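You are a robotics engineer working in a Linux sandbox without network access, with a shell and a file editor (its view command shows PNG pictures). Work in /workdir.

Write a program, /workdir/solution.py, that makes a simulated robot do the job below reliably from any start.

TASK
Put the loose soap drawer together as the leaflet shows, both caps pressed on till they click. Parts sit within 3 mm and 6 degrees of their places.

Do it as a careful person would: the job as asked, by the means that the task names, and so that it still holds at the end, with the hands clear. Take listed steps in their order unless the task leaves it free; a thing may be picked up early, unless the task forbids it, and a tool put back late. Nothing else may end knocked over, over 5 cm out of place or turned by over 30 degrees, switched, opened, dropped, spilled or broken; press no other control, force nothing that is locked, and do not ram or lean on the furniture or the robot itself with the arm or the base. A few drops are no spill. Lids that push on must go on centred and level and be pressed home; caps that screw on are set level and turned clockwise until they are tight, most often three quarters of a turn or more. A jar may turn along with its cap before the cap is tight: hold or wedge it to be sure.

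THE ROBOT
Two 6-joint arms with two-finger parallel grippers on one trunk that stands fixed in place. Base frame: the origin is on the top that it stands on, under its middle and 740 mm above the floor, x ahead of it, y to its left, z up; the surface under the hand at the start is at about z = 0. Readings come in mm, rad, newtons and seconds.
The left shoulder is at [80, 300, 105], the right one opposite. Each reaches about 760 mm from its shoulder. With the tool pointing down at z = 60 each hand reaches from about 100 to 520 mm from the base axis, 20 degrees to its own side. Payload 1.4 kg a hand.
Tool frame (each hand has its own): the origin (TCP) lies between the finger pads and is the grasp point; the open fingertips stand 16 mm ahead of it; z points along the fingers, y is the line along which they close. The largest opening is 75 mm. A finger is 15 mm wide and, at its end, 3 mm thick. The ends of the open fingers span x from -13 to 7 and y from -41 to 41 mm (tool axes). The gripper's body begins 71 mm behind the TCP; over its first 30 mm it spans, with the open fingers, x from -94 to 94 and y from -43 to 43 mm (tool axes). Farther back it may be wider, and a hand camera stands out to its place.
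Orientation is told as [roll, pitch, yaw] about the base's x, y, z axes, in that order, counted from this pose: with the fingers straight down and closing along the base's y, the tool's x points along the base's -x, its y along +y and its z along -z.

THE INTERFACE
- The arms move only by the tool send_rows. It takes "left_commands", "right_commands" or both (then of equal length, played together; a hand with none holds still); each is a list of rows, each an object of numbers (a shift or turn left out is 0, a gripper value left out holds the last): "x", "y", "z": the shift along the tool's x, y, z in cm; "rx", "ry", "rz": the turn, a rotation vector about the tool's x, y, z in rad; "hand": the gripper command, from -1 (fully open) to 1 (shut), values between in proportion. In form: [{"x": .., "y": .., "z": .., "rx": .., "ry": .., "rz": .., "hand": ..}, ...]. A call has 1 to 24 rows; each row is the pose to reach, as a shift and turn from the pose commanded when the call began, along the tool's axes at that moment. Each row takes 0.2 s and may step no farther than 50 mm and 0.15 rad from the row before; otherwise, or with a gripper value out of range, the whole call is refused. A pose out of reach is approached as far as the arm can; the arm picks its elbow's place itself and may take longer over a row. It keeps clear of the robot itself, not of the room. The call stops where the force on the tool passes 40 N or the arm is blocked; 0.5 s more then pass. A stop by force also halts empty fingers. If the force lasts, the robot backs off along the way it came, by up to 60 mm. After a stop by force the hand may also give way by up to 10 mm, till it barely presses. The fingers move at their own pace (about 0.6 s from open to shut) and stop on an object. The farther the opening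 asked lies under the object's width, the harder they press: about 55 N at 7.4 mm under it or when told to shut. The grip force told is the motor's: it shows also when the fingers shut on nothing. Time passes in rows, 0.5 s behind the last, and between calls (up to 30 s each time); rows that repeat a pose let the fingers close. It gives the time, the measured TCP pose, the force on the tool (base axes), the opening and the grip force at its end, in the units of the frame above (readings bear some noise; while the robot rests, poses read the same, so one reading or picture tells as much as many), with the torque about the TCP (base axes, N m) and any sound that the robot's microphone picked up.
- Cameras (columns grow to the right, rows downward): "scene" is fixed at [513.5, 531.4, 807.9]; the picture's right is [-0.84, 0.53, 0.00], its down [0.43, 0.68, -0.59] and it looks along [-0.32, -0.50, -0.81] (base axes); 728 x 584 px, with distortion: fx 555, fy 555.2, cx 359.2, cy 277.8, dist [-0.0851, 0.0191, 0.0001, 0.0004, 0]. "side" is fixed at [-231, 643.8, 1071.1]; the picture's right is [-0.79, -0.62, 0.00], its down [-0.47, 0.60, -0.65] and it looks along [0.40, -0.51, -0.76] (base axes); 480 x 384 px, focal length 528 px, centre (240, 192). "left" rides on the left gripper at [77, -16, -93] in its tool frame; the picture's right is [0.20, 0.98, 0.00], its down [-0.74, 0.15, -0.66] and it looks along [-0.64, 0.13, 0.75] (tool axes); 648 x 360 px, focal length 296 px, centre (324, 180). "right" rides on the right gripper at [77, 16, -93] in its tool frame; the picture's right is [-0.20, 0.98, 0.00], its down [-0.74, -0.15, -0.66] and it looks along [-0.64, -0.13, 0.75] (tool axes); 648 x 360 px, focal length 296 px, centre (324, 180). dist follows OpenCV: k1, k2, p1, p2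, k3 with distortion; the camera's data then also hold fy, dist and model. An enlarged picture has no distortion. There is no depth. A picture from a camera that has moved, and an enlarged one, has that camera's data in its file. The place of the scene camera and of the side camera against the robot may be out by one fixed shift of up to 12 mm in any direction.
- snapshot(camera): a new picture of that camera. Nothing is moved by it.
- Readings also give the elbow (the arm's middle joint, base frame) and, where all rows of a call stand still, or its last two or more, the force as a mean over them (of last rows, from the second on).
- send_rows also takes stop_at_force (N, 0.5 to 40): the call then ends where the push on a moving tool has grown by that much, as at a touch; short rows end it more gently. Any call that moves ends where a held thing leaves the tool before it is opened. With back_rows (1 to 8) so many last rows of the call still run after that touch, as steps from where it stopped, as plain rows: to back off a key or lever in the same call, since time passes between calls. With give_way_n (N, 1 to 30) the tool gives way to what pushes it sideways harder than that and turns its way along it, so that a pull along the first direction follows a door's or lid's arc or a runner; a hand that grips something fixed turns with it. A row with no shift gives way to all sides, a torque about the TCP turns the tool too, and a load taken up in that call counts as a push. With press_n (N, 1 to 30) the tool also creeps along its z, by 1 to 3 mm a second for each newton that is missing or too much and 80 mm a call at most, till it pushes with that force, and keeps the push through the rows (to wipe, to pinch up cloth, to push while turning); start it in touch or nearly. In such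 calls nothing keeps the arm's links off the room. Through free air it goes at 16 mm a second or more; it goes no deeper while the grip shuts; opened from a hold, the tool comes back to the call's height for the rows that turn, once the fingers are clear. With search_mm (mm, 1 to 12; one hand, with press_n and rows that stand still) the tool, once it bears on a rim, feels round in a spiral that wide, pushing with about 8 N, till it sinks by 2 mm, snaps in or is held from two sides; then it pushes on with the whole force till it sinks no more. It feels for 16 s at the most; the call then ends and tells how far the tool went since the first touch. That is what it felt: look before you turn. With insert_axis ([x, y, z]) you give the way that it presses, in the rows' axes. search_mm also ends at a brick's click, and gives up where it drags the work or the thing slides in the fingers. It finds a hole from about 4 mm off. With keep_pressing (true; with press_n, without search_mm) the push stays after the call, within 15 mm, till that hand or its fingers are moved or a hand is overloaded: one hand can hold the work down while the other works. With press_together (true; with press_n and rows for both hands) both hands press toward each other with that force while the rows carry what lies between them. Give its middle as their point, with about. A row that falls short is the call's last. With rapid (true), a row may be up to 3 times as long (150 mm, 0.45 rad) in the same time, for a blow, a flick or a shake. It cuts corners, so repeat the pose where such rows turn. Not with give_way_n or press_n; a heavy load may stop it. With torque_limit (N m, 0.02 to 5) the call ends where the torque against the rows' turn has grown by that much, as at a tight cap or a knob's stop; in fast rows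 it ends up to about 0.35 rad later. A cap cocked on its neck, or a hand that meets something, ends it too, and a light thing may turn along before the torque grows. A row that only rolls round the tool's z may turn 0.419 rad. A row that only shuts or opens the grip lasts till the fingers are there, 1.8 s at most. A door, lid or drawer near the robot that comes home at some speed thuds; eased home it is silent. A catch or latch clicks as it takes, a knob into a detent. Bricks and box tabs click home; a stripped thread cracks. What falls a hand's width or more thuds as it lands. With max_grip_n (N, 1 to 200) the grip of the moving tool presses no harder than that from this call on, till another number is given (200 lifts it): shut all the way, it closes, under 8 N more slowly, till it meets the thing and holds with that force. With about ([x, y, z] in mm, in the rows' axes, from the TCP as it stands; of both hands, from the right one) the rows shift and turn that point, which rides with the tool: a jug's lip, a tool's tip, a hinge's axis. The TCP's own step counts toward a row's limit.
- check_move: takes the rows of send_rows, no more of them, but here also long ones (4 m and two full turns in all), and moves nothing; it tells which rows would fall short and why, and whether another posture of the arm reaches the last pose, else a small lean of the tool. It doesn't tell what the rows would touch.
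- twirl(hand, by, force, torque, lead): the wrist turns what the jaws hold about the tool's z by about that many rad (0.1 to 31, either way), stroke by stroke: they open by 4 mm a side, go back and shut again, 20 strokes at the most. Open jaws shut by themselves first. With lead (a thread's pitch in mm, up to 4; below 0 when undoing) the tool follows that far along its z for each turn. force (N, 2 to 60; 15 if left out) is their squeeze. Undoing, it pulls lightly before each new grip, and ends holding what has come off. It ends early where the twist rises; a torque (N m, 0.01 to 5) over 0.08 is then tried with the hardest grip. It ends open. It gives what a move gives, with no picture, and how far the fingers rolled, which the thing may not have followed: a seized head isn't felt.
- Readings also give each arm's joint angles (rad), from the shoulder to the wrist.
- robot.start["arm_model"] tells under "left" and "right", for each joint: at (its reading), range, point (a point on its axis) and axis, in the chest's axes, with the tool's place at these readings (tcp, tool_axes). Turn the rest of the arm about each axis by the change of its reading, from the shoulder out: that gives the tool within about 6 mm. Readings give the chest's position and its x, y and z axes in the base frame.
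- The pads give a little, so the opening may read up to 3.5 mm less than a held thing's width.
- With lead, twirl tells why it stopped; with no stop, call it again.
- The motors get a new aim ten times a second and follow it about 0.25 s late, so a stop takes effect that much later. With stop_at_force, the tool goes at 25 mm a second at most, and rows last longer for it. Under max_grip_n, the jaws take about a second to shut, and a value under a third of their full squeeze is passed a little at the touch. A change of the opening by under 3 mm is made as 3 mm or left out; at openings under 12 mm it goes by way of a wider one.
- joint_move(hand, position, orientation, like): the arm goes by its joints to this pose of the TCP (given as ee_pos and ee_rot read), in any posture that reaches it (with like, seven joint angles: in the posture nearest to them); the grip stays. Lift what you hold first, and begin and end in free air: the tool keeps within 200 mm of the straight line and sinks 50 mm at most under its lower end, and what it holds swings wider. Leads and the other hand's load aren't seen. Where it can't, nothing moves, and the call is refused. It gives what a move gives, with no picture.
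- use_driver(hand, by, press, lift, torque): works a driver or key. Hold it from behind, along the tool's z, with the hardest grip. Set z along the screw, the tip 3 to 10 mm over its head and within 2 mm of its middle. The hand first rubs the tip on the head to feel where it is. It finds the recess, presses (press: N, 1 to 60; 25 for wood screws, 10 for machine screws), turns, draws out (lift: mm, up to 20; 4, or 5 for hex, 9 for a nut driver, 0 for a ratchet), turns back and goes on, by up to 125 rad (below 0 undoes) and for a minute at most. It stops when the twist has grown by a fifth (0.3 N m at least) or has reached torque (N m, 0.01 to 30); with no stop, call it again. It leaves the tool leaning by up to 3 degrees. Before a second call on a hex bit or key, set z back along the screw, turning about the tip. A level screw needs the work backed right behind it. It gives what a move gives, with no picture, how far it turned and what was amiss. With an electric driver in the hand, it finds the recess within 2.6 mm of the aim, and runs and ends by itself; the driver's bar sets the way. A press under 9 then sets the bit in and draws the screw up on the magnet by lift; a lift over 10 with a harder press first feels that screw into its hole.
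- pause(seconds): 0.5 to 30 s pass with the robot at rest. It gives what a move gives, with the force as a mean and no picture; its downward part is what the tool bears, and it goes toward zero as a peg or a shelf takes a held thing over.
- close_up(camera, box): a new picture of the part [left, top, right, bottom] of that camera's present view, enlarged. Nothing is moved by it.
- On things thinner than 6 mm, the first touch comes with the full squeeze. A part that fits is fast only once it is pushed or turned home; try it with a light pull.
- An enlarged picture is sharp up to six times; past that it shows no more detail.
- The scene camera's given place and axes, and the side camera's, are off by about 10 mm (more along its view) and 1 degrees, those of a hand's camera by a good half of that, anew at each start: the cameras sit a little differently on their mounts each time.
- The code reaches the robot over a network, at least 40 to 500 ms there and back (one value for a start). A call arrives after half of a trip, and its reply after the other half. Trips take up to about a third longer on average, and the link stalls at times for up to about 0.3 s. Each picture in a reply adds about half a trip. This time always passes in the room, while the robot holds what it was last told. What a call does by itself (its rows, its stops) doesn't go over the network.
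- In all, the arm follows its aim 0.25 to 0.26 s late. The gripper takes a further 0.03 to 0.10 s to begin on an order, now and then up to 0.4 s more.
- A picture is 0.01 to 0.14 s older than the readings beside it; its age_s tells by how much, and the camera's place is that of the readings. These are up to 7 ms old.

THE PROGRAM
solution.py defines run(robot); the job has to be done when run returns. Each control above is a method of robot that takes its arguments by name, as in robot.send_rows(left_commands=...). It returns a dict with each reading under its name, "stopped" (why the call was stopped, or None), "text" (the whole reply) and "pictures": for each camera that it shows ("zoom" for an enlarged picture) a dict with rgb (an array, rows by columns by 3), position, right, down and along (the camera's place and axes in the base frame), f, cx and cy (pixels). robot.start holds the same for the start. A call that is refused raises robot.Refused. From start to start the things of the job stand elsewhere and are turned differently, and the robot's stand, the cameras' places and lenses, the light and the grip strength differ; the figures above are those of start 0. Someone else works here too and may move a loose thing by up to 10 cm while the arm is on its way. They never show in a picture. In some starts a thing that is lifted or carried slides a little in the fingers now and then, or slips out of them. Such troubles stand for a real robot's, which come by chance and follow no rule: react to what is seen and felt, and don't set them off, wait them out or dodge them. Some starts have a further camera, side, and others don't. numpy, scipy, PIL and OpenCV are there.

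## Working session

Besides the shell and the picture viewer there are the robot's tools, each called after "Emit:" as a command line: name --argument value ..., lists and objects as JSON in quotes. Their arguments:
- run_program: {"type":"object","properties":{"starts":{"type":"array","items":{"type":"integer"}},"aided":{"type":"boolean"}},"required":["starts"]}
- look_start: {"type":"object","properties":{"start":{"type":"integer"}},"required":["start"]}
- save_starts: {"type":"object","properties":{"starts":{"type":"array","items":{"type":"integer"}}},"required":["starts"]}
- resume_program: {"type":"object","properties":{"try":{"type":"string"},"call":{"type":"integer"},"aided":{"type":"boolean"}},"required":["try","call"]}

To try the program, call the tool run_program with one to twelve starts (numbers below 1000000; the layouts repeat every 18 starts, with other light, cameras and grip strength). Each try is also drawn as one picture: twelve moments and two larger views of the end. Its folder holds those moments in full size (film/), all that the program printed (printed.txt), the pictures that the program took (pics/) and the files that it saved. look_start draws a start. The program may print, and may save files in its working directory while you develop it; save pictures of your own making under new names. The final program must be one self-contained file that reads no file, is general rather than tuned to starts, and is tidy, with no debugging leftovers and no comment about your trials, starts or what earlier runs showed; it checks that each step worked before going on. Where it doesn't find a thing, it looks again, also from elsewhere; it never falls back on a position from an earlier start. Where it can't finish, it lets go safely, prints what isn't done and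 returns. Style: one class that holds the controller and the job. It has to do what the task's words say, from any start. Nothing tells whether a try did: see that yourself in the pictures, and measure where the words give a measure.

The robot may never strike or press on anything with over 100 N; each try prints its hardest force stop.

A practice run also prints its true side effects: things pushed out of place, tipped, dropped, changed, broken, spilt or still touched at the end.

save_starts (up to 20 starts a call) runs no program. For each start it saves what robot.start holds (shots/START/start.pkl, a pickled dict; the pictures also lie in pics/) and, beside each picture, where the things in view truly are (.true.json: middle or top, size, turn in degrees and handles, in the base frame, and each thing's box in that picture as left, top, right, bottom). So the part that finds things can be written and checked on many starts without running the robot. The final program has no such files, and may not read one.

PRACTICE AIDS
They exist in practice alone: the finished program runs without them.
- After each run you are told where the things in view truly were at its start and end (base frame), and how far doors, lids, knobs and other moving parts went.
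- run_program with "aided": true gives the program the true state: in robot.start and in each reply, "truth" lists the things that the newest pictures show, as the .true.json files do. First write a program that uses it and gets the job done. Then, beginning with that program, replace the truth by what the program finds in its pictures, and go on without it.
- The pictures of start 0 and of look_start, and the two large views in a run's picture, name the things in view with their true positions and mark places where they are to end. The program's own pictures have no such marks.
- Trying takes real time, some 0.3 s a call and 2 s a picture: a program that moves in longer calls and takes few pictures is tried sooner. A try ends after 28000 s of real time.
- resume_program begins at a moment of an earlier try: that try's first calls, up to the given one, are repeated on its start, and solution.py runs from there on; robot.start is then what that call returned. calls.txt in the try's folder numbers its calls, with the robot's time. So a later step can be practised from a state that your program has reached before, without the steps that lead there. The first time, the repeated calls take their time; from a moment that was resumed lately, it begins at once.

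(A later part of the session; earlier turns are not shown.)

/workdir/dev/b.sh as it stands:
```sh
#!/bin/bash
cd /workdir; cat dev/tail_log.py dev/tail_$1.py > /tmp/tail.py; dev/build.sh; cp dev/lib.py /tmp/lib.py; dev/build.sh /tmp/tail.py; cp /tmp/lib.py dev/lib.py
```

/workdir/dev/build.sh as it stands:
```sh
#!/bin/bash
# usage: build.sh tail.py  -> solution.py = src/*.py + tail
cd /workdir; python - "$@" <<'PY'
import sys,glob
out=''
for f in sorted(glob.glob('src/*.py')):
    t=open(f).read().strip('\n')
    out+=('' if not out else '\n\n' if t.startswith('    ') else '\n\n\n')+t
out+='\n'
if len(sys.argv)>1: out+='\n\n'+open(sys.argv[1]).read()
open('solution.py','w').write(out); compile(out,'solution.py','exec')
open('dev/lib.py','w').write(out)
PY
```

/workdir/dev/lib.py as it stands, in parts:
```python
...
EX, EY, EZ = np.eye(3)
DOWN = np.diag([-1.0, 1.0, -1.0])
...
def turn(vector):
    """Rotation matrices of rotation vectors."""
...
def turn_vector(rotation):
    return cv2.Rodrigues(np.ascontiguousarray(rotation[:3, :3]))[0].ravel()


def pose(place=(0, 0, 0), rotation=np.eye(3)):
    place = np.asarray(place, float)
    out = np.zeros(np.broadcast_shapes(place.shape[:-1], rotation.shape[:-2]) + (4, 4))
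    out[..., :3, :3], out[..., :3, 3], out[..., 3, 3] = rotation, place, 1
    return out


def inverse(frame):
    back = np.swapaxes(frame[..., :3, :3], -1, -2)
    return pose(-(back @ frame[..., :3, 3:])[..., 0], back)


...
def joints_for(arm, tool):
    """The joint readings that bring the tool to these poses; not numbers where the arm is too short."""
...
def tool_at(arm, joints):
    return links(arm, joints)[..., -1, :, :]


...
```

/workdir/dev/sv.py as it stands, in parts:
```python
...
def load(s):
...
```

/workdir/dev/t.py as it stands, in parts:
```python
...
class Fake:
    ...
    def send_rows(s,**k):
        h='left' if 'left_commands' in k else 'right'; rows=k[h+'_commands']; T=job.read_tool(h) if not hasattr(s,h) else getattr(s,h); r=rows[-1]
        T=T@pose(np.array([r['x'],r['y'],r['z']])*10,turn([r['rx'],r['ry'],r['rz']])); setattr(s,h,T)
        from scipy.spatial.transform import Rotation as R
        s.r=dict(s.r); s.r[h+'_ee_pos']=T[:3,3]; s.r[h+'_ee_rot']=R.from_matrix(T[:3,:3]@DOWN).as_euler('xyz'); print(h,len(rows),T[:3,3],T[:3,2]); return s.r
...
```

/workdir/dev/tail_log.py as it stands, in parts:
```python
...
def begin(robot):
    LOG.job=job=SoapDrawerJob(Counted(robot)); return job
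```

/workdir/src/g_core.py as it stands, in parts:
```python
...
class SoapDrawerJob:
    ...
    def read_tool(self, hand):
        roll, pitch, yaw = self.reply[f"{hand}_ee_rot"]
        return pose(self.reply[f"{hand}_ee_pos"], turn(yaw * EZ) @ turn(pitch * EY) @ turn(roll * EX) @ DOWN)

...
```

```bash
cd /workdir && cat > dev/tail_f.py <<'E'
def run(robot):
    job=begin(robot); arm=job.arms[0]; N=arm.nominal; rng=np.random.default_rng(1)
    S=Record(C=job.read_tool('left')); log=[]
    def go(qs,tag,**k):
        T=tool_at(N,np.array(qs)); mv=inverse(S.C)@T
        rows=[dict(zip(("x","y","z","rx","ry","rz"),np.r_[m[:3,3]/10,turn_vector(m)].tolist())) for m in mv]
        r=job.reply=robot.send_rows(left_commands=rows,**k); S.C=T[-1]
        log.append((tag,np.array(qs[-1]),joints_for(N,job.read_tool('left')),np.array(r['left_joint angles']),r['clock'],r['stopped'],np.array(r['left_contact_force'])))
    q0=joints_for(N,S.C); q=joints_for(N,pose([330,200,170],turn(-0.35*EY)@turn(-0.2*EX)@DOWN)); print(q0,q)
    go(np.linspace(q0,q,12)[1:],'t')
    for k in range(64):
        s=1 if (k<10 or 30<=k<50) else -1
        q=q+s*0.0015*np.array([1,1,1,2,2,2]); go([q],'a')
    base=q.copy()
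    for k in range(120):
        size=[0.004,0.01,0.03][k%3]; n=1+(k//3)%3
        q1=q+rng.normal(size=6)*size*np.array([1,1,1,2,2,2])-0.1*(q-base)*size/0.01
        go(np.linspace(q,q1,n+1)[1:],'b' if k<80 else 'c',**({} if k<80 else dict(stop_at_force=12))); q=q1
        if k%10==0: go([q]*3,'rest')
    pickle.dump(log,open('data.pkl','wb'))
E
dev/b.sh f
```

```text
(no output)
```

Emit:
run_program --starts '[3,4]'

```text
start 3: the program crashed; ended at 96 s after 88 calls; force stops 0; side effects: none; picture: runs/011_start3/film.png
truly, at the start (base frame, mm): long divider middle [332.0, 204.0, 40.0], turned -89.0 degrees; short divider middle [390.0, 310.0, 40.0], turned -89.0 degrees; liquid gate middle [310.0, 308.0, 40.0], turned -89.0 degrees; softener cup middle [309.0, -97.0, 39.0], turned -89.0 degrees; prewash sieve middle [292.0, -284.0, 35.0], turned -100.0 degrees; level float middle [143.0, 254.0, 11.0], turned -157.0 degrees; drawer front panel middle [444.0, -159.0, 47.0], turned -89.0 degrees; siphon cap middle [360.0, -161.0, 33.0], turned -89.0 degrees; release catch middle [260.0, -206.0, 22.0], turned 57.0 degrees; soap drawer middle [346.0, 59.0, 42.0], turned -89.0 degrees; soap drawer parts board middle [336.0, 59.0, 12.0], turned -89.0 degrees; soap drawer leaflet middle [599.0, 90.0, 133.0], turned -92.0 degrees; small yellow t-shirt middle [260.0, 544.0, 30.0], its own corners (two of the hem, then the upper outer ends) [[207.0, 527.0, 1.0], [218.0, 590.0, 1.0], [240.0, 639.0, 1.0], [305.0, 528.0, 1.0]], the middle of its top edge [247.0, 595.0, 33.0], 21% lying open
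truly, at the end (base frame, mm): long divider middle [332.0, 204.0, 40.0], turned -89.0 degrees; short divider middle [390.0, 310.0, 40.0], turned -89.0 degrees; liquid gate middle [310.0, 308.0, 40.0], turned -89.0 degrees; softener cup middle [309.0, -97.0, 39.0], turned -89.0 degrees; prewash sieve middle [292.0, -284.0, 35.0], turned -100.0 degrees; level float middle [143.0, 254.0, 11.0], turned -157.0 degrees; drawer front panel middle [444.0, -159.0, 47.0], turned -89.0 degrees; siphon cap middle [360.0, -161.0, 33.0], turned -89.0 degrees; release catch middle [260.0, -206.0, 22.0], turned 57.0 degrees; soap drawer middle [346.0, 59.0, 42.0], turned -89.0 degrees; soap drawer parts board middle [336.0, 59.0, 12.0], turned -89.0 degrees; soap drawer leaflet middle [599.0, 90.0, 133.0], turned -92.0 degrees; small yellow t-shirt middle [260.0, 544.0, 30.0], its own corners (two of the hem, then the upper outer ends) [[207.0, 527.0, 1.0], [218.0, 590.0, 1.0], [240.0, 639.0, 1.0], [305.0, 528.0, 1.0]], the middle of its top edge [247.0, 595.0, 33.0], 21% lying open
[-0.01  0.43  1.34  1.37 -0.01  0.01] [-0.26 -0.13  1.78  1.1  -0.11  0.24]
Traceback (most recent call last):
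  File "solution.py", line 1985, in run
    go(np.linspace(q,q1,n+1)[1:],'b' if k<80 else 'c',**({} if k<80 else dict(stop_at_force=12))); q=q1
    ~~^^^^^^^^^^^^^^^^^^^^^^^^^^^^^^^^^^^^^^^^^^^^^^^^^^^^^^^^^^^^^^^^^^^^^^^^^^^^^^^^^^^^^^^^^^^
  File "solution.py", line 1974, in go
    r=job.reply=robot.send_rows(left_commands=rows,**k); S.C=T[-1]
                ~~~~~~~~~~~~~~~^^^^^^^^^^^^^^^^^^^^^^^^
Refused: row 1 steps farther than a row can; nothing moved

start 4: the program crashed; ended at 79 s after 88 calls; force stops 0; side effects: none; picture: runs/011_start4/film.png
truly, at the start (base frame, mm): long divider middle [295.0, 140.0, 40.0], turned -83.0 degrees; short divider middle [341.0, 252.0, 40.0], turned -83.0 degrees; liquid gate middle [261.0, 242.0, 40.0], turned -83.0 degrees; softener cup middle [268.0, -182.0, 39.0], turned 6.0 degrees; prewash sieve middle [309.0, -318.0, 38.0], turned 1.0 degrees; level float middle [116.0, 173.0, 11.0], turned 62.0 degrees; drawer front panel middle [445.0, -208.0, 47.0], turned -83.0 degrees; siphon cap middle [362.0, -219.0, 33.0], turned -83.0 degrees; release catch middle [395.0, -274.0, 22.0], turned 53.0 degrees; small yellow t-shirt middle [186.0, 471.0, 30.0], its own corners (two of the hem, then the upper outer ends) [[135.0, 448.0, 1.0], [139.0, 512.0, 1.0], [156.0, 563.0, 1.0], [233.0, 459.0, 1.0]], the middle of its top edge [168.0, 520.0, 33.0], 21% lying open; soap drawer middle [324.0, -2.0, 42.0], turned -83.0 degrees; soap drawer parts board middle [314.0, -3.0, 12.0], turned -83.0 degrees; soap drawer leaflet middle [585.0, -21.0, 133.0], turned -84.0 degrees
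truly, at the end (base frame, mm): long divider middle [295.0, 140.0, 40.0], turned -83.0 degrees; short divider middle [341.0, 252.0, 40.0], turned -83.0 degrees; liquid gate middle [261.0, 242.0, 40.0], turned -83.0 degrees; softener cup middle [268.0, -182.0, 39.0], turned 6.0 degrees; prewash sieve middle [309.0, -318.0, 38.0], turned 1.0 degrees; level float middle [116.0, 173.0, 11.0], turned 62.0 degrees; drawer front panel middle [445.0, -208.0, 47.0], turned -83.0 degrees; siphon cap middle [362.0, -219.0, 33.0], turned -83.0 degrees; release catch middle [395.0, -274.0, 22.0], turned 53.0 degrees; soap drawer middle [324.0, -2.0, 42.0], turned -83.0 degrees; soap drawer parts board middle [314.0, -3.0, 12.0], turned -83.0 degrees; small yellow t-shirt middle [186.0, 471.0, 30.0], its own corners (two of the hem, then the upper outer ends) [[135.0, 448.0, 1.0], [139.0, 512.0, 1.0], [156.0, 563.0, 1.0], [233.0, 459.0, 1.0]], the middle of its top edge [168.0, 520.0, 33.0], 21% lying open; soap drawer leaflet middle [585.0, -21.0, 133.0], turned -84.0 degrees
[-0.01  0.43  1.34  1.36 -0.01  0.01] [-0.26 -0.12  1.78  1.1  -0.11  0.24]
Traceback (most recent call last):
  File "solution.py", line 1985, in run
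    go(np.linspace(q,q1,n+1)[1:],'b' if k<80 else 'c',**({} if k<80 else dict(stop_at_force=12))); q=q1
    ~~^^^^^^^^^^^^^^^^^^^^^^^^^^^^^^^^^^^^^^^^^^^^^^^^^^^^^^^^^^^^^^^^^^^^^^^^^^^^^^^^^^^^^^^^^^^
  File "solution.py", line 1974, in go
    r=job.reply=robot.send_rows(left_commands=rows,**k); S.C=T[-1]
                ~~~~~~~~~~~~~~~^^^^^^^^^^^^^^^^^^^^^^^^
Refused: row 1 steps farther than a row can; nothing moved
```

```bash
cd /workdir && sed -i 's/size=\[0.004,0.01,0.03\]/size=[0.004,0.008,0.016]/; s/q1=q+rng.normal(size=6)\*size/q1=q+np.clip(rng.normal(size=6),-1.5,1.5)*size/; s/0.1\*(q-base)\*size\/0.01/0.05*(q-base)/' dev/tail_f.py && dev/b.sh f
```

```text
(no output)
```

Emit:
run_program --starts '[3]'

```text
start 3: the program ran to its end; ended at 234 s after 197 calls; force stops 0; side effects: none; picture: runs/012_start3/film.png
truly, at the start (base frame, mm): long divider middle [332.0, 204.0, 40.0], turned -89.0 degrees; short divider middle [390.0, 310.0, 40.0], turned -89.0 degrees; liquid gate middle [310.0, 308.0, 40.0], turned -89.0 degrees; softener cup middle [309.0, -97.0, 39.0], turned -89.0 degrees; prewash sieve middle [292.0, -284.0, 35.0], turned -100.0 degrees; level float middle [143.0, 254.0, 11.0], turned -157.0 degrees; drawer front panel middle [444.0, -159.0, 47.0], turned -89.0 degrees; siphon cap middle [360.0, -161.0, 33.0], turned -89.0 degrees; release catch middle [260.0, -206.0, 22.0], turned 57.0 degrees; soap drawer middle [346.0, 59.0, 42.0], turned -89.0 degrees; soap drawer parts board middle [336.0, 59.0, 12.0], turned -89.0 degrees; soap drawer leaflet middle [599.0, 90.0, 133.0], turned -92.0 degrees; small yellow t-shirt middle [260.0, 544.0, 30.0], its own corners (two of the hem, then the upper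 outer ends) [[207.0, 527.0, 1.0], [218.0, 590.0, 1.0], [240.0, 639.0, 1.0], [305.0, 528.0, 1.0]], the middle of its top edge [247.0, 595.0, 33.0], 21% lying open
truly, at the end (base frame, mm): long divider middle [332.0, 204.0, 40.0], turned -89.0 degrees; short divider middle [390.0, 310.0, 40.0], turned -89.0 degrees; liquid gate middle [310.0, 308.0, 40.0], turned -89.0 degrees; softener cup middle [309.0, -97.0, 39.0], turned -89.0 degrees; prewash sieve middle [292.0, -284.0, 35.0], turned -100.0 degrees; level float middle [143.0, 254.0, 11.0], turned -157.0 degrees; drawer front panel middle [444.0, -159.0, 47.0], turned -89.0 degrees; siphon cap middle [360.0, -161.0, 33.0], turned -89.0 degrees; release catch middle [260.0, -206.0, 22.0], turned 57.0 degrees; soap drawer middle [346.0, 59.0, 42.0], turned -89.0 degrees; soap drawer parts board middle [336.0, 59.0, 12.0], turned -89.0 degrees; soap drawer leaflet middle [599.0, 90.0, 133.0], turned -92.0 degrees; small yellow t-shirt middle [260.0, 544.0, 30.0], its own corners (two of the hem, then the upper outer ends) [[207.0, 527.0, 1.0], [218.0, 590.0, 1.0], [240.0, 639.0, 1.0], [305.0, 528.0, 1.0]], the middle of its top edge [247.0, 595.0, 33.0], 21% lying open
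[-0.01  0.43  1.34  1.37 -0.01  0.01] [-0.26 -0.13  1.78  1.1  -0.11  0.24]
```

```bash
cd /workdir && cat > dev/fr.py <<'E'
import pickle,numpy as np,sys,cv2
try:
    import matplotlib; matplotlib.use('Agg'); import matplotlib.pyplot as plt
except Exception as e: plt=None; print(e)
np.set_printoptions(precision=1,suppress=True,linewidth=200)
L=pickle.load(open(sys.argv[1],'rb'))
tag=np.array([l[0] for l in L]); C=np.array([l[1] for l in L]); Q=np.array([l[2] for l in L]); J=np.array([l[3] for l in L])
a=np.flatnonzero(tag=='a')
for i in a[:52]: print(((C[i]-C[0])*1000)[[0,3]],(Q[i]-C[0])*1000,'   ',(J[i]-J[0])[[0,1,3,4,5,6]]*1000)
E
python dev/fr.py runs/012_start3/data.pkl
```

```text
No module named 'matplotlib'
[1.5 3. ] [ 4.4  7.3 -4.6 15.6  4.  -9.5]     [ 0. -4.  7. -9.  0.  7.]
[3. 6.] [10.9  5.6  0.7 13.6  2.7 -8.9]     [ -5.  -5.  12. -11.  -2.   7.]
[4.5 9. ] [ 6.9  6.3  0.5 12.9  3.5 -7. ]     [ -1.  -4.  12. -11.   0.   9.]
[ 6. 12.] [ 8.8  7.9  2.3 13.9  5.8  0. ]     [ -3.  -2.  14. -11.   0.  14.]
[ 7.5 15. ] [14.1  9.8  0.7 14.9  4.   1.9]     [ -8.  -2.  14. -11.   0.  17.]
[ 9. 18.] [11.   8.3  6.  13.   9.7  4.8]     [ -5.  -2.  18. -11.   5.  19.]
[10.5 21. ] [ 9.5 14.5  4.8 18.  15.9  9.7]     [-5.  3. 18. -7. 12. 26.]
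[12. 24.] [13.4 13.   6.7 19.1 17.1 14.7]     [-8.  3. 19. -5. 12. 28.]
[13.5 27. ] [12.5 11.9 12.7 18.  22.9 19.5]     [-8.  3. 23. -5. 17. 33.]
[15. 30.] [18.4 17.5 11.6 21.6 22.5 19.3]     [-14.   7.  25.  -4.  17.  35.]
[13.5 27. ] [16.5 19.7  4.7 27.2 22.2 19.3]     [-12.   9.  18.   1.  17.  35.]
[12. 24.] [13.1 18.3  5.2 28.2 22.3 19.7]     [-8.  9. 18.  3. 17. 35.]
[10.5 21. ] [11.4 14.3  5.5 29.  23.  19.1]     [-7.  3. 18.  3. 17. 35.]
[ 9. 18.] [13.7 13.6  5.4 27.4 21.4 18.7]     [-8.  3. 16.  3. 17. 35.]
[ 7.5 15. ] [ 9.9 10.   3.8 24.9 20.9 19.8]     [-5.  0. 16.  1. 16. 33.]
[ 6. 12.] [10.8 10.7  1.3 23.  13.5 13.2]     [-5.  0. 12.  0. 10. 30.]
[4.5 9. ] [ 7.7  4.9  5.6 17.8 12.8 14.6]     [-3. -5. 18. -5.  9. 30.]
[3. 6.] [ 9.   6.8  2.2 15.6  6.9  9.6]     [ -3.  -4.  16. -11.   3.  26.]
[1.5 3. ] [ 5.7  6.  -0.4 12.7  6.5  9.2]     [ -1.  -4.  12. -11.   2.  24.]
[0. 0.] [ 6.4  5.4 -1.4 11.8  1.8  5.7]     [ -1.  -4.   9. -12.  -2.  19.]
[-1.5 -3. ] [ 3.9  6.6 -6.4 12.3 -1.7  2.2]     [  2.  -4.   6. -12.  -5.  19.]
[-3. -6.] [ 0.8  6.1 -8.6  9.9 -6.6 -3.6]     [  4.  -5.   4. -14.  -9.  12.]
[-4.5 -9. ] [-1.7  4.8 -7.5  5.9 -6.  -2.6]     [  7.  -5.   2. -18.  -9.  12.]
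[ -6. -12.] [-1.8 -0.9 -8.8  0.8 -8.7 -7.2]     [  7. -11.   2. -23. -12.   7.]
[ -7.5 -15. ] [ -4.6   0.  -14.7   0.6 -11.3  -9.6]     [ 11. -11.  -1. -25. -16.   5.]
[ -9. -18.] [ -4.5  -2.9 -14.7  -2.2 -14.1 -10.1]     [ 11. -14.  -1. -28. -19.   5.]
[-10.5 -21. ] [ -7.9  -1.6 -18.4  -2.9 -17.8 -13.7]     [ 14. -12.  -5. -28. -21.   2.]
[-12. -24.] [-13.5  -7.6 -14.9 -13.2 -17.5 -16.2]     [ 20. -19.  -1. -39. -23.  -2.]
[-13.5 -27. ] [-10.  -10.  -12.5 -19.1 -21.  -16.1]     [ 16. -19.  -1. -44. -25.  -2.]
[-15. -30.] [-12.2 -12.9 -12.8 -20.2 -26.1 -20.8]     [ 18. -23.  -1. -44. -30.  -5.]
[-13.5 -27. ] [-10.8 -10.9 -14.2 -18.2 -26.5 -22.8]     [ 16. -21.  -1. -44. -30.  -7.]
[-12. -24.] [-12.4 -11.9 -10.9 -18.4 -24.3 -21.2]     [ 16. -23.   2. -44. -30.  -7.]
[-10.5 -21. ] [ -6.3  -9.1 -11.5 -18.6 -26.6 -22.9]     [ 13. -19.   0. -44. -30.  -7.]
[ -9. -18.] [ -7.9  -9.8  -7.4 -18.9 -24.6 -21.2]     [ 13. -19.   4. -44. -30.  -7.]
[ -7.5 -15. ] [ -5.   -6.2  -8.2 -18.3 -23.7 -21.8]     [ 11. -16.   4. -44. -28.  -7.]
[ -6. -12.] [ -6.8  -5.6  -7.9 -18.3 -18.1 -20.3]     [ 13. -16.   4. -44. -23.  -7.]
[-4.5 -9. ] [ -2.1  -3.   -7.5 -16.7 -18.6 -18.6]     [  7. -12.   4. -40. -23.  -4.]
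[-3. -6.] [ -4.6   0.9  -7.  -11.1  -9.3 -12. ]     [ 11. -11.   7. -37. -14.   3.]
[-1.5 -3. ] [  0.1   0.5  -0.7 -11.   -9.9 -12.1]     [  6. -11.  12. -37. -14.   2.]
[0. 0.] [ -0.9   0.    0.8 -10.4  -1.2  -4.8]     [  6. -11.  14. -35.  -5.  10.]
[1.5 3. ] [ 4.7  5.5 -0.9 -5.1 -3.3 -6.3]     [  2.  -5.  12. -30.  -7.   9.]
[3. 6.] [ 3.7  3.7  1.   1.  -1.3  0.9]     [  2.  -5.  12. -25.  -5.  16.]
[4.5 9. ] [ 6.4  3.8  3.3 -0.5  1.  -0.8]     [ -1.  -7.  14. -25.  -4.  14.]
[ 6. 12.] [6.5 4.2 4.2 4.1 5.  0.4]     [ -1.  -5.  14. -19.   0.  14.]
[ 7.5 15. ] [11.9  6.7  3.   9.5  3.5  1.6]     [ -7.  -4.  16. -16.   0.  17.]
[ 9. 18.] [10.4  6.7  8.2  8.8  9.8  7.9]     [ -5.  -4.  19. -14.   5.  23.]
[10.5 21. ] [10.8 10.8  6.9 13.3 14.9 13.8]     [ -5.   2.  19. -11.  10.  30.]
[12. 24.] [11.5 11.1  8.2 17.5 17.6 14.4]     [-7.  2. 19. -5. 14. 30.]
[13.5 27. ] [13.4 15.7  7.5 24.6 23.2 19. ]     [-8.  7. 19.  0. 19. 33.]
[15. 30.] [19.1 14.3 16.  23.2 21.8 19.9]     [-14.   5.  26.   0.  17.  35.]
[13.5 27. ] [14.9 14.6 13.8 25.2 21.5 19. ]     [-8.  5. 26.  0. 17. 35.]
[12. 24.] [13.3 17.1  8.4 24.1 23.1 20.2]     [-8.  7. 21.  0. 17. 35.]
```

```bash
cd /workdir && ls && wc -l src/*.py
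```

```text
dev
pics
runs
shots
solution.py
src
start0
tools_view.py
v
  197 src/a_geom.py
   67 src/b_shapes.py
  246 src/c_vision.py
  179 src/d_arm.py
  251 src/e_search.py
  241 src/f_plan.py
  328 src/g_core.py
  131 src/h_find.py
  237 src/i_job.py
 1877 total
```

```bash
cd /workdir && cat src/g_core.py
```

```text
# ---------------------------------------------------------------- the controller and the job

PARKED = np.array([0.0, -0.25, 1.4, 1.45, 0.0, 0.0])
TOUR = [(420, 240), (330, 40), (400, -170), (190, -170), (230, 330)]
OUTSIDE = body("outside", shape("", pair(-300, 900, 520, 900, 0, 900, y=0) + pair(-300, 270, 430, 900, 250, 900, y=0)
                                + [box(-400, -190, -900, 900, 0, 900)]), pose())
LOW_AIR = body("low air", shape("", [box(110, 700, -700, 700, 0, 75)]), pose())
FAR_SIDE = body("far side", shape("", [box(450, 700, -700, 700, 0, 320)]), pose())


class Setback(Exception):
    """A step did not work out; the job looks again and tries anew."""


class SoapDrawerJob:
    def __init__(self, robot):
        self.robot, self.reply = robot, robot.start
        self.parts = kit_parts()
        self.arms = [self.new_arm(hand) for hand in ("left", "right")]
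        self.fixed = {name: body(name, None, camera_pose(picture), spread(13, 1.6))
                      for name, picture in robot.start["pictures"].items() if name in ("scene", "side")}
        self.gains = {name: np.ones(3, np.float32) for name in robot.start["pictures"]}
        self.world = {name: body(name, SHAPES[name], pose()) for name in ("table", "mast")}
        self.seated = set()

    def new_arm(self, hand):
        start = self.robot.start
        points = np.array(start["arm_model"][hand]["point"])
        nominal = Record(base=pose(np.r_[points[0, :2], points[1, 2]] + start["chest position"]), offsets=np.zeros(6))
        joints = joints_for(nominal, self.read_tool(hand))
        arm = Record(hand=hand, nominal=nominal, first=joints, joints=joints, width=start[f"{hand}_width"],
                     mount=inverse(self.read_tool(hand)) @ camera_pose(start["pictures"][hand]),
                     errors=np.zeros(len(ARM_DOUBT)), sightings=[], slip=pose(), held=None)
        calibrate(arm)
        return arm

    # ------------------------------------------------------------ state

    def read_tool(self, hand):
        roll, pitch, yaw = self.reply[f"{hand}_ee_rot"]
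        return pose(self.reply[f"{hand}_ee_pos"], turn(yaw * EZ) @ turn(pitch * EY) @ turn(roll * EX) @ DOWN)

    def tool(self, arm):
        """The tool's true pose: by the calibrated arm, and by what its camera last saw nearby."""
        return arm.slip @ tool_at(arm, arm.joints)

    def other(self, arm):
        return self.arms[arm is self.arms[0]]

    def holder(self, item):
        return next((arm for arm in self.arms if arm.held and arm.held.item is item), None)

    def scene(self, but=None):
        return [thing for name, thing in self.world.items() if name != but]

    def missing(self):
        return [item for item in self.parts if item.name not in self.world]

    def bodies(self, arm):
        return gripper_bodies(arm.hand, self.tool(arm), arm.width) + arm_bodies(arm, arm.joints, arm.width)[4:]

    def obstacles(self, arm):
        """What an arm has to keep clear of, with the space where things may be that are not yet found."""
        unknown = [LOW_AIR] * bool(self.missing()) + [FAR_SIDE] * ("leaflet" not in self.world)
        return self.scene(arm.held and arm.held.item.name) + [OUTSIDE] + unknown + self.bodies(self.other(arm))

    # ------------------------------------------------------------ moving

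    def send(self, arm, poses, opening=None, **options):
        """Plays poses, given as the arm reads them, one to a row. Tells whether the call was stopped."""
        base = self.read_tool(arm.hand)
        for first in range(0, len(poses), 24):
            moves = inverse(base) @ np.array(poses[first:first + 24])
            rows = [dict(zip(("x", "y", "z", "rx", "ry", "rz"), np.r_[move[:3, 3] / 10, turn_vector(move)].tolist()))
                    for move in moves]
            if opening is not None:
                rows[0]["hand"] = float(np.clip(1 - 2 * opening / WIDEST, -1, 1))
            self.reply = self.robot.send_rows(**{f"{arm.hand}_commands": rows}, **options)
            base = base @ moves[-1]
            if self.reply["stopped"]:
                break
        for each in self.arms:
            joints = joints_for(each.nominal, self.read_tool(each.hand))
            each.joints, each.width = np.where(np.isnan(joints), each.joints, joints), self.reply[f"{each.hand}_width"]
        self.carry(arm)
        return bool(self.reply["stopped"])

    def carry(self, arm):
        """Moves a held part along with the hand, and notices when it is gone."""
        if arm.held:
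            item, width = arm.held.item, arm.held.width
            self.world[item.name].pose = self.tool(arm) @ inverse(arm.held.hold)
            if arm.width < max(width - 6, 0.3 * width) or "left the" in (self.reply["stopped"] or ""):
                arm.held = None
                self.forget(item)
                raise Setback(f"the {item.name} has slipped from the {arm.hand} hand")

    def travel(self, arm, goal, opening=None):
        """Goes through free air to the goal's joint angles."""
        if not leeway(goal) > 0:
            raise Setback(f"the {arm.hand} arm cannot reach")
        other = self.other(arm)
        width = max(arm.width, opening or 0)
        load = placed(inverse(arm.held.hold), arm.held.item.balls) if arm.held else np.zeros((0, 4))
        if goal is not PARKED and not other.held and clearance(arm_balls(arm, goal, width, load), self.bodies(other), 50) < 45:
            self.park(other)
        way = route(arm, goal, width, load, self.obstacles(arm))
        if way is None and goal is not PARKED and not other.held:
            self.park(other)
            way = route(arm, goal, width, load, self.obstacles(arm))
        if way is None:
            raise Setback(f"the {arm.hand} arm has no free way")
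        way = np.vstack([arm.joints, way])
        steps = steps_to(tool_at(arm.nominal, way[:-1]), tool_at(arm.nominal, way[1:]))
        rows = np.maximum(np.linalg.norm(steps[:, :3], axis=1) / 38, np.linalg.norm(steps[:, 3:], axis=1) / 0.135)
        rows = np.r_[0, rows.cumsum()]
        speeds = np.r_[0.4, 0.8, np.ones(int(rows[-1])), 0.7, 0.3].cumsum()
        way = np.array([np.interp(speeds * rows[-1] / speeds[-1], rows, angles) for angles in way.T]).T
        arm.slip = pose()
        if self.send(arm, tool_at(arm.nominal, way), opening):
            raise Setback(f"the {arm.hand} arm was stopped on its way: {self.reply['stopped']}")
        if np.linalg.norm(self.tool(arm)[:3, 3] - tool_at(arm, goal)[:3, 3]) > 12:
            raise Setback(f"the {arm.hand} arm fell short")

    def park(self, arm):
        if np.abs(arm.joints - PARKED).max() > 0.1:
            self.travel(arm, PARKED)

    def glide(self, arm, goal, pace=10.0, opening=None, **options):
        """Goes straight to a true tool pose, by so many millimetres a row. Tells whether it was stopped."""
        joints = joints_for(arm, inverse(arm.slip) @ goal)
        if np.isnan(joints).any():
            raise Setback(f"the {arm.hand} arm cannot reach")
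        here = self.read_tool(arm.hand)
        step = step_to(here, tool_at(arm.nominal, joints))
        count = int(max(np.linalg.norm(step[:3]) / pace, np.linalg.norm(step[3:]) / 0.08)) + 1
        return self.send(arm, nudged(here, np.linspace(0, 1, count + 1)[1:, None] * step), opening, **options)

    def miss(self, arm, goal):
        """How far the tool is from a pose, in millimetres at its tip and a hand's width from there."""
        step = step_to(self.tool(arm), goal)
        return max(np.linalg.norm(step[:3]), 80 * np.linalg.norm(step[3:]))

    def settle(self, arm, goal, within=0.35):
        """Takes up the joints' friction until the tool is at a true pose."""
        for _ in range(5):
            if self.miss(arm, goal) < within:
                break
            if self.glide(arm, goal):
                raise Setback(f"the {arm.hand} hand has met something")

    def back_off(self, arm, shift):
        """Shifts the tool as far along a line as the arm reaches."""
        goals = shifted(self.tool(arm), np.outer([1, 0.7, 0.4, 0.2], shift))
        able = leeway(joints_for(arm, inverse(arm.slip) @ goals)) > 0.01
        if able.any():
            self.glide(arm, goals[able.argmax()])

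    def set_fingers(self, arm, opening):
        self.send(arm, [self.read_tool(arm.hand)] * 2, opening)

    # ------------------------------------------------------------ looking

    def lens(self, name):
        """A camera's whole view as it is now, but for the picture."""
        arm = next((arm for arm in self.arms if arm.hand == name), None)
        arms = [thing for each in self.arms if each is not arm for thing in self.bodies(each)]
        picture = self.robot.start["pictures"][name]
        if arm is None:
            return view(picture, self.gains[name], Record(**vars(self.fixed[name]), arm=None), arms)
        camera = expected_camera(arm, arm.joints)
        camera.pose, camera.joints, camera.arm = arm.slip @ camera.pose, arm.joints, arm
        riders = gripper_bodies(name, inverse(arm.mount), arm.width)[:3]
        return view(picture, self.gains[name], camera, arms + self.bodies(arm)[4:7], riders)

    def shoot(self, lens, point=None, radius=0.0):
        """A new view through a lens: its whole picture, or a ball about a point enlarged."""
        middle, half = lens.size / 2, lens.size / 2
        if point is not None:
            middle, depth = project(lens, point)
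            half = lens.size * np.clip(radius * lens.f / depth / lens.size[1], 1 / 12, 1 / 2)
            middle = np.clip(middle, half, lens.size - half)
        corners = np.r_[middle - half, middle + half].round().astype(int).tolist()
        picture = self.robot.close_up(camera=lens.camera.name, box=corners)["pictures"]["zoom"]
        return view(picture, self.gains[lens.camera.name], lens.camera, lens.arms, lens.riders)

    def shows(self, lens, points, but=None):
        """The share of the points that a lens has in sight."""
        pixel, depth = project(lens, points)
        hit = cast(self.scene(but) + blockers(lens), lens.camera.pose[:3, 3], pixel_rays(lens, pixel))[0]
        return np.mean(in_frame(lens, pixel, 8) & (depth > 30) & (hit > depth - 4))

    def landmarks(self):
        return [thing for name, thing in self.world.items() if name in ("drawer", "board", "clips") or name in self.seated]

    def anchor(self, seen):
        """Finds a view's camera against the drawer and its board. Tells whether that worked."""
        camera, marks = seen.camera, self.landmarks()
        start, doubt = camera.pose, camera.doubt
        if np.trace(doubt[3:, 3:]) > np.radians(1.0) ** 2:
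            search([seen], camera, marks, self.scene())
            camera.doubt = doubt / 6 + ARM_PLAY
        fit([seen], marks, self.scene())
        if camera.count < 60 or camera.score < 0.55:
            camera.pose, camera.doubt = start, doubt
            return False
        camera.doubt = 3 * camera.left
        return True

    def glance(self, arm):
        """A hand's whole view, which also adds to the calibration of its arm."""
        seen = self.shoot(self.lens(arm.hand))
        camera = seen.camera
        if self.anchor(seen) and camera.count > 150:
            arm.sightings.append((camera.joints, camera.pose, camera.left))
            calibrate(arm)
            arm.slip = pose()
        self.follow(camera)
        return seen

    def follow(self, camera):
        """Takes a hand's pose from where its camera has been found."""
        if camera.arm:
            camera.arm.slip = camera.pose @ inverse(tool_at(camera.arm, camera.joints) @ camera.arm.mount)

    def look_from(self, arm, points, near, far, judge=None, but=None, steep=(0.6, 1.45), opening=None):
        """Brings a hand's camera to where it sees the points. The judge adds a cost for each place."""
        target, others = points.mean(0), self.bodies(self.other(arm))
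        joints, eyes = vantages(arm, target, near, far, steep)
        hidden = np.mean([cast(self.scene(but) + others, point, eyes - point)[0] < 1 for point in points], axis=0)
        cost = 0.2 * np.abs(joints - arm.joints).sum(1) + 0.1 / leeway(joints) + 5 * hidden + (judge(eyes) if judge else 0)
        obstacles = self.obstacles(arm)
        for index in np.argsort(cost)[:min(300, (hidden < 0.9).sum())]:
            balls = arm_balls(arm, joints[index], max(arm.width, opening or 0))
            if (clearance(balls, others, 47) > 46 and clearance(balls, obstacles, 26) > 25
                    and cast(arm_bodies(arm, joints[index], 0)[4:7], eyes[index], target[None] - eyes[index])[0][0] > 1):
                self.travel(arm, joints[index], opening)
                return True
        return False

    # ------------------------------------------------------------ getting the bearings

    def tour(self, arm):
        """Whole views of spots all over the top. The first ones also show how the hand's camera sits."""
        side, views = np.sign(arm.base[1, 3]), []

        def judge(eyes):
            apart = [np.linalg.norm(eyes - seen.camera.pose[:3, 3], axis=1) for seen in views]
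            return np.maximum(60 - side * eyes[:, 1], 0) / 35 - eyes[:, 2] / 200 - np.min(apart + [150 + 0 * eyes[:, 0]], 0) / 100

        self.park(self.other(arm))
        for index, (x, y) in enumerate(TOUR):
            if self.look_from(arm, np.array([[x, side * y, 20.0]]), 280, 450, judge, opening=WIDEST * (index < 2)):
                views.append(self.shoot(self.lens(arm.hand)))
            if index == 1:
                self.find_mount(arm, views)
        return views

    def find_mount(self, arm, views):
        """Finds how a hand's camera sits, by the open fingers in its pictures."""
        along = np.r_[arm.mount[:3, 2], 0, 0, 0]
        camera = body(arm.hand, None, arm.mount, spread(4.5, 0.55) + 8 ** 2 * np.outer(along, along))
        fingers = gripper_bodies(arm.hand, pose(), arm.width)
        own = [Record(**{**vars(seen), "camera": camera, "arms": [], "riders": []}) for seen in views]
        own.append(view(self.robot.start["pictures"][arm.hand], self.gains[arm.hand], camera))
        search(own, camera, fingers[:2], fingers[:3])
        camera.doubt = spread(2.5, 0.5)
        fit(own, fingers[:2], fingers[:3], 4)
        if camera.score < 0.35:
            raise Setback(f"the {arm.hand} camera does not see its fingers")
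        arm.mount = camera.pose
        for seen in views:
            seen.riders = gripper_bodies(arm.hand, inverse(arm.mount), arm.width)[:3]
            seen.camera.pose = tool_at(arm, seen.camera.joints) @ arm.mount

    def get_bearings(self, views):
        """Finds the drawer, and against it the cameras of the views and both arms."""
        frame = locate_board(views)
        for slack in (spread(5, 1.2), spread(3, 0.8), spread(2, 0.6)):
            self.world.update({name: body(name, SHAPES[name], frame) for name in ("drawer", "board", "clips")})
            for arm in self.arms:
                found = []
                for seen in [seen for seen in views if seen.camera.arm is arm]:
                    expected = expected_camera(arm, seen.camera.joints)
                    seen.camera.pose, seen.camera.doubt = expected.pose, expected.doubt + slack
                    if self.anchor(seen):
                        found.append((seen.camera.joints, seen.camera.pose, seen.camera.left))
                arm.sightings = found
                calibrate(arm)
            if min(len(arm.sightings) for arm in self.arms) < 2:
                raise Setback("the hands' cameras do not find the drawer")
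            frame = self.recentre(views) @ frame
        self.world.update({name: body(name, SHAPES[name], frame) for name in ("drawer", "board", "clips")})
        for seen in views:
            seen.camera.pose = expected_camera(seen.camera.arm, seen.camera.joints).pose
            seen.camera.doubt = 2 * ARM_PLAY
            self.anchor(seen)

    def recentre(self, views):
        """Shifts and turns all that was found, so that the hands began where they were read."""
        found = np.array([tool_at(arm, arm.first)[:3, 3] for arm in self.arms])
        read = np.array([tool_at(arm.nominal, arm.first)[:3, 3] for arm in self.arms])
        swing = turn(EZ * np.cross(unit(found[0] - found[1]), unit(read[0] - read[1])))
        move = pose((read.mean(0) - swing @ found.mean(0)) * [1, 1, 0], swing)
        for arm in self.arms:
            arm.sightings = [(joints, move @ frame, left) for joints, frame, left in arm.sightings]
            calibrate(arm)
        return move

    def survey(self):
        """Looks over the whole top and finds the drawer, the leaflet and the parts."""
        views = [seen for arm in self.arms for seen in self.tour(arm)]
        self.park(self.arms[1])
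        self.get_bearings(views)
        for name in list(self.fixed):
            seen = self.shoot(self.lens(name))
            if self.anchor(seen):
                self.fixed[name] = body(name, None, seen.camera.pose, seen.camera.doubt + spread(0.5, 0.03))
                views.append(seen)
            else:
                del self.fixed[name]
        for name in self.gains:
            mine = [seen for seen in views if seen.camera.name == name]
            self.gains[name] = self.gains[name] * (gains := white_balance(mine, self.scene()))
            for seen in mine:
                seen.rgb = seen.rgb * gains
        self.world["leaflet"] = locate_leaflet(views, self.scene(), self.world["drawer"].pose)
        self.find_parts(views)
```

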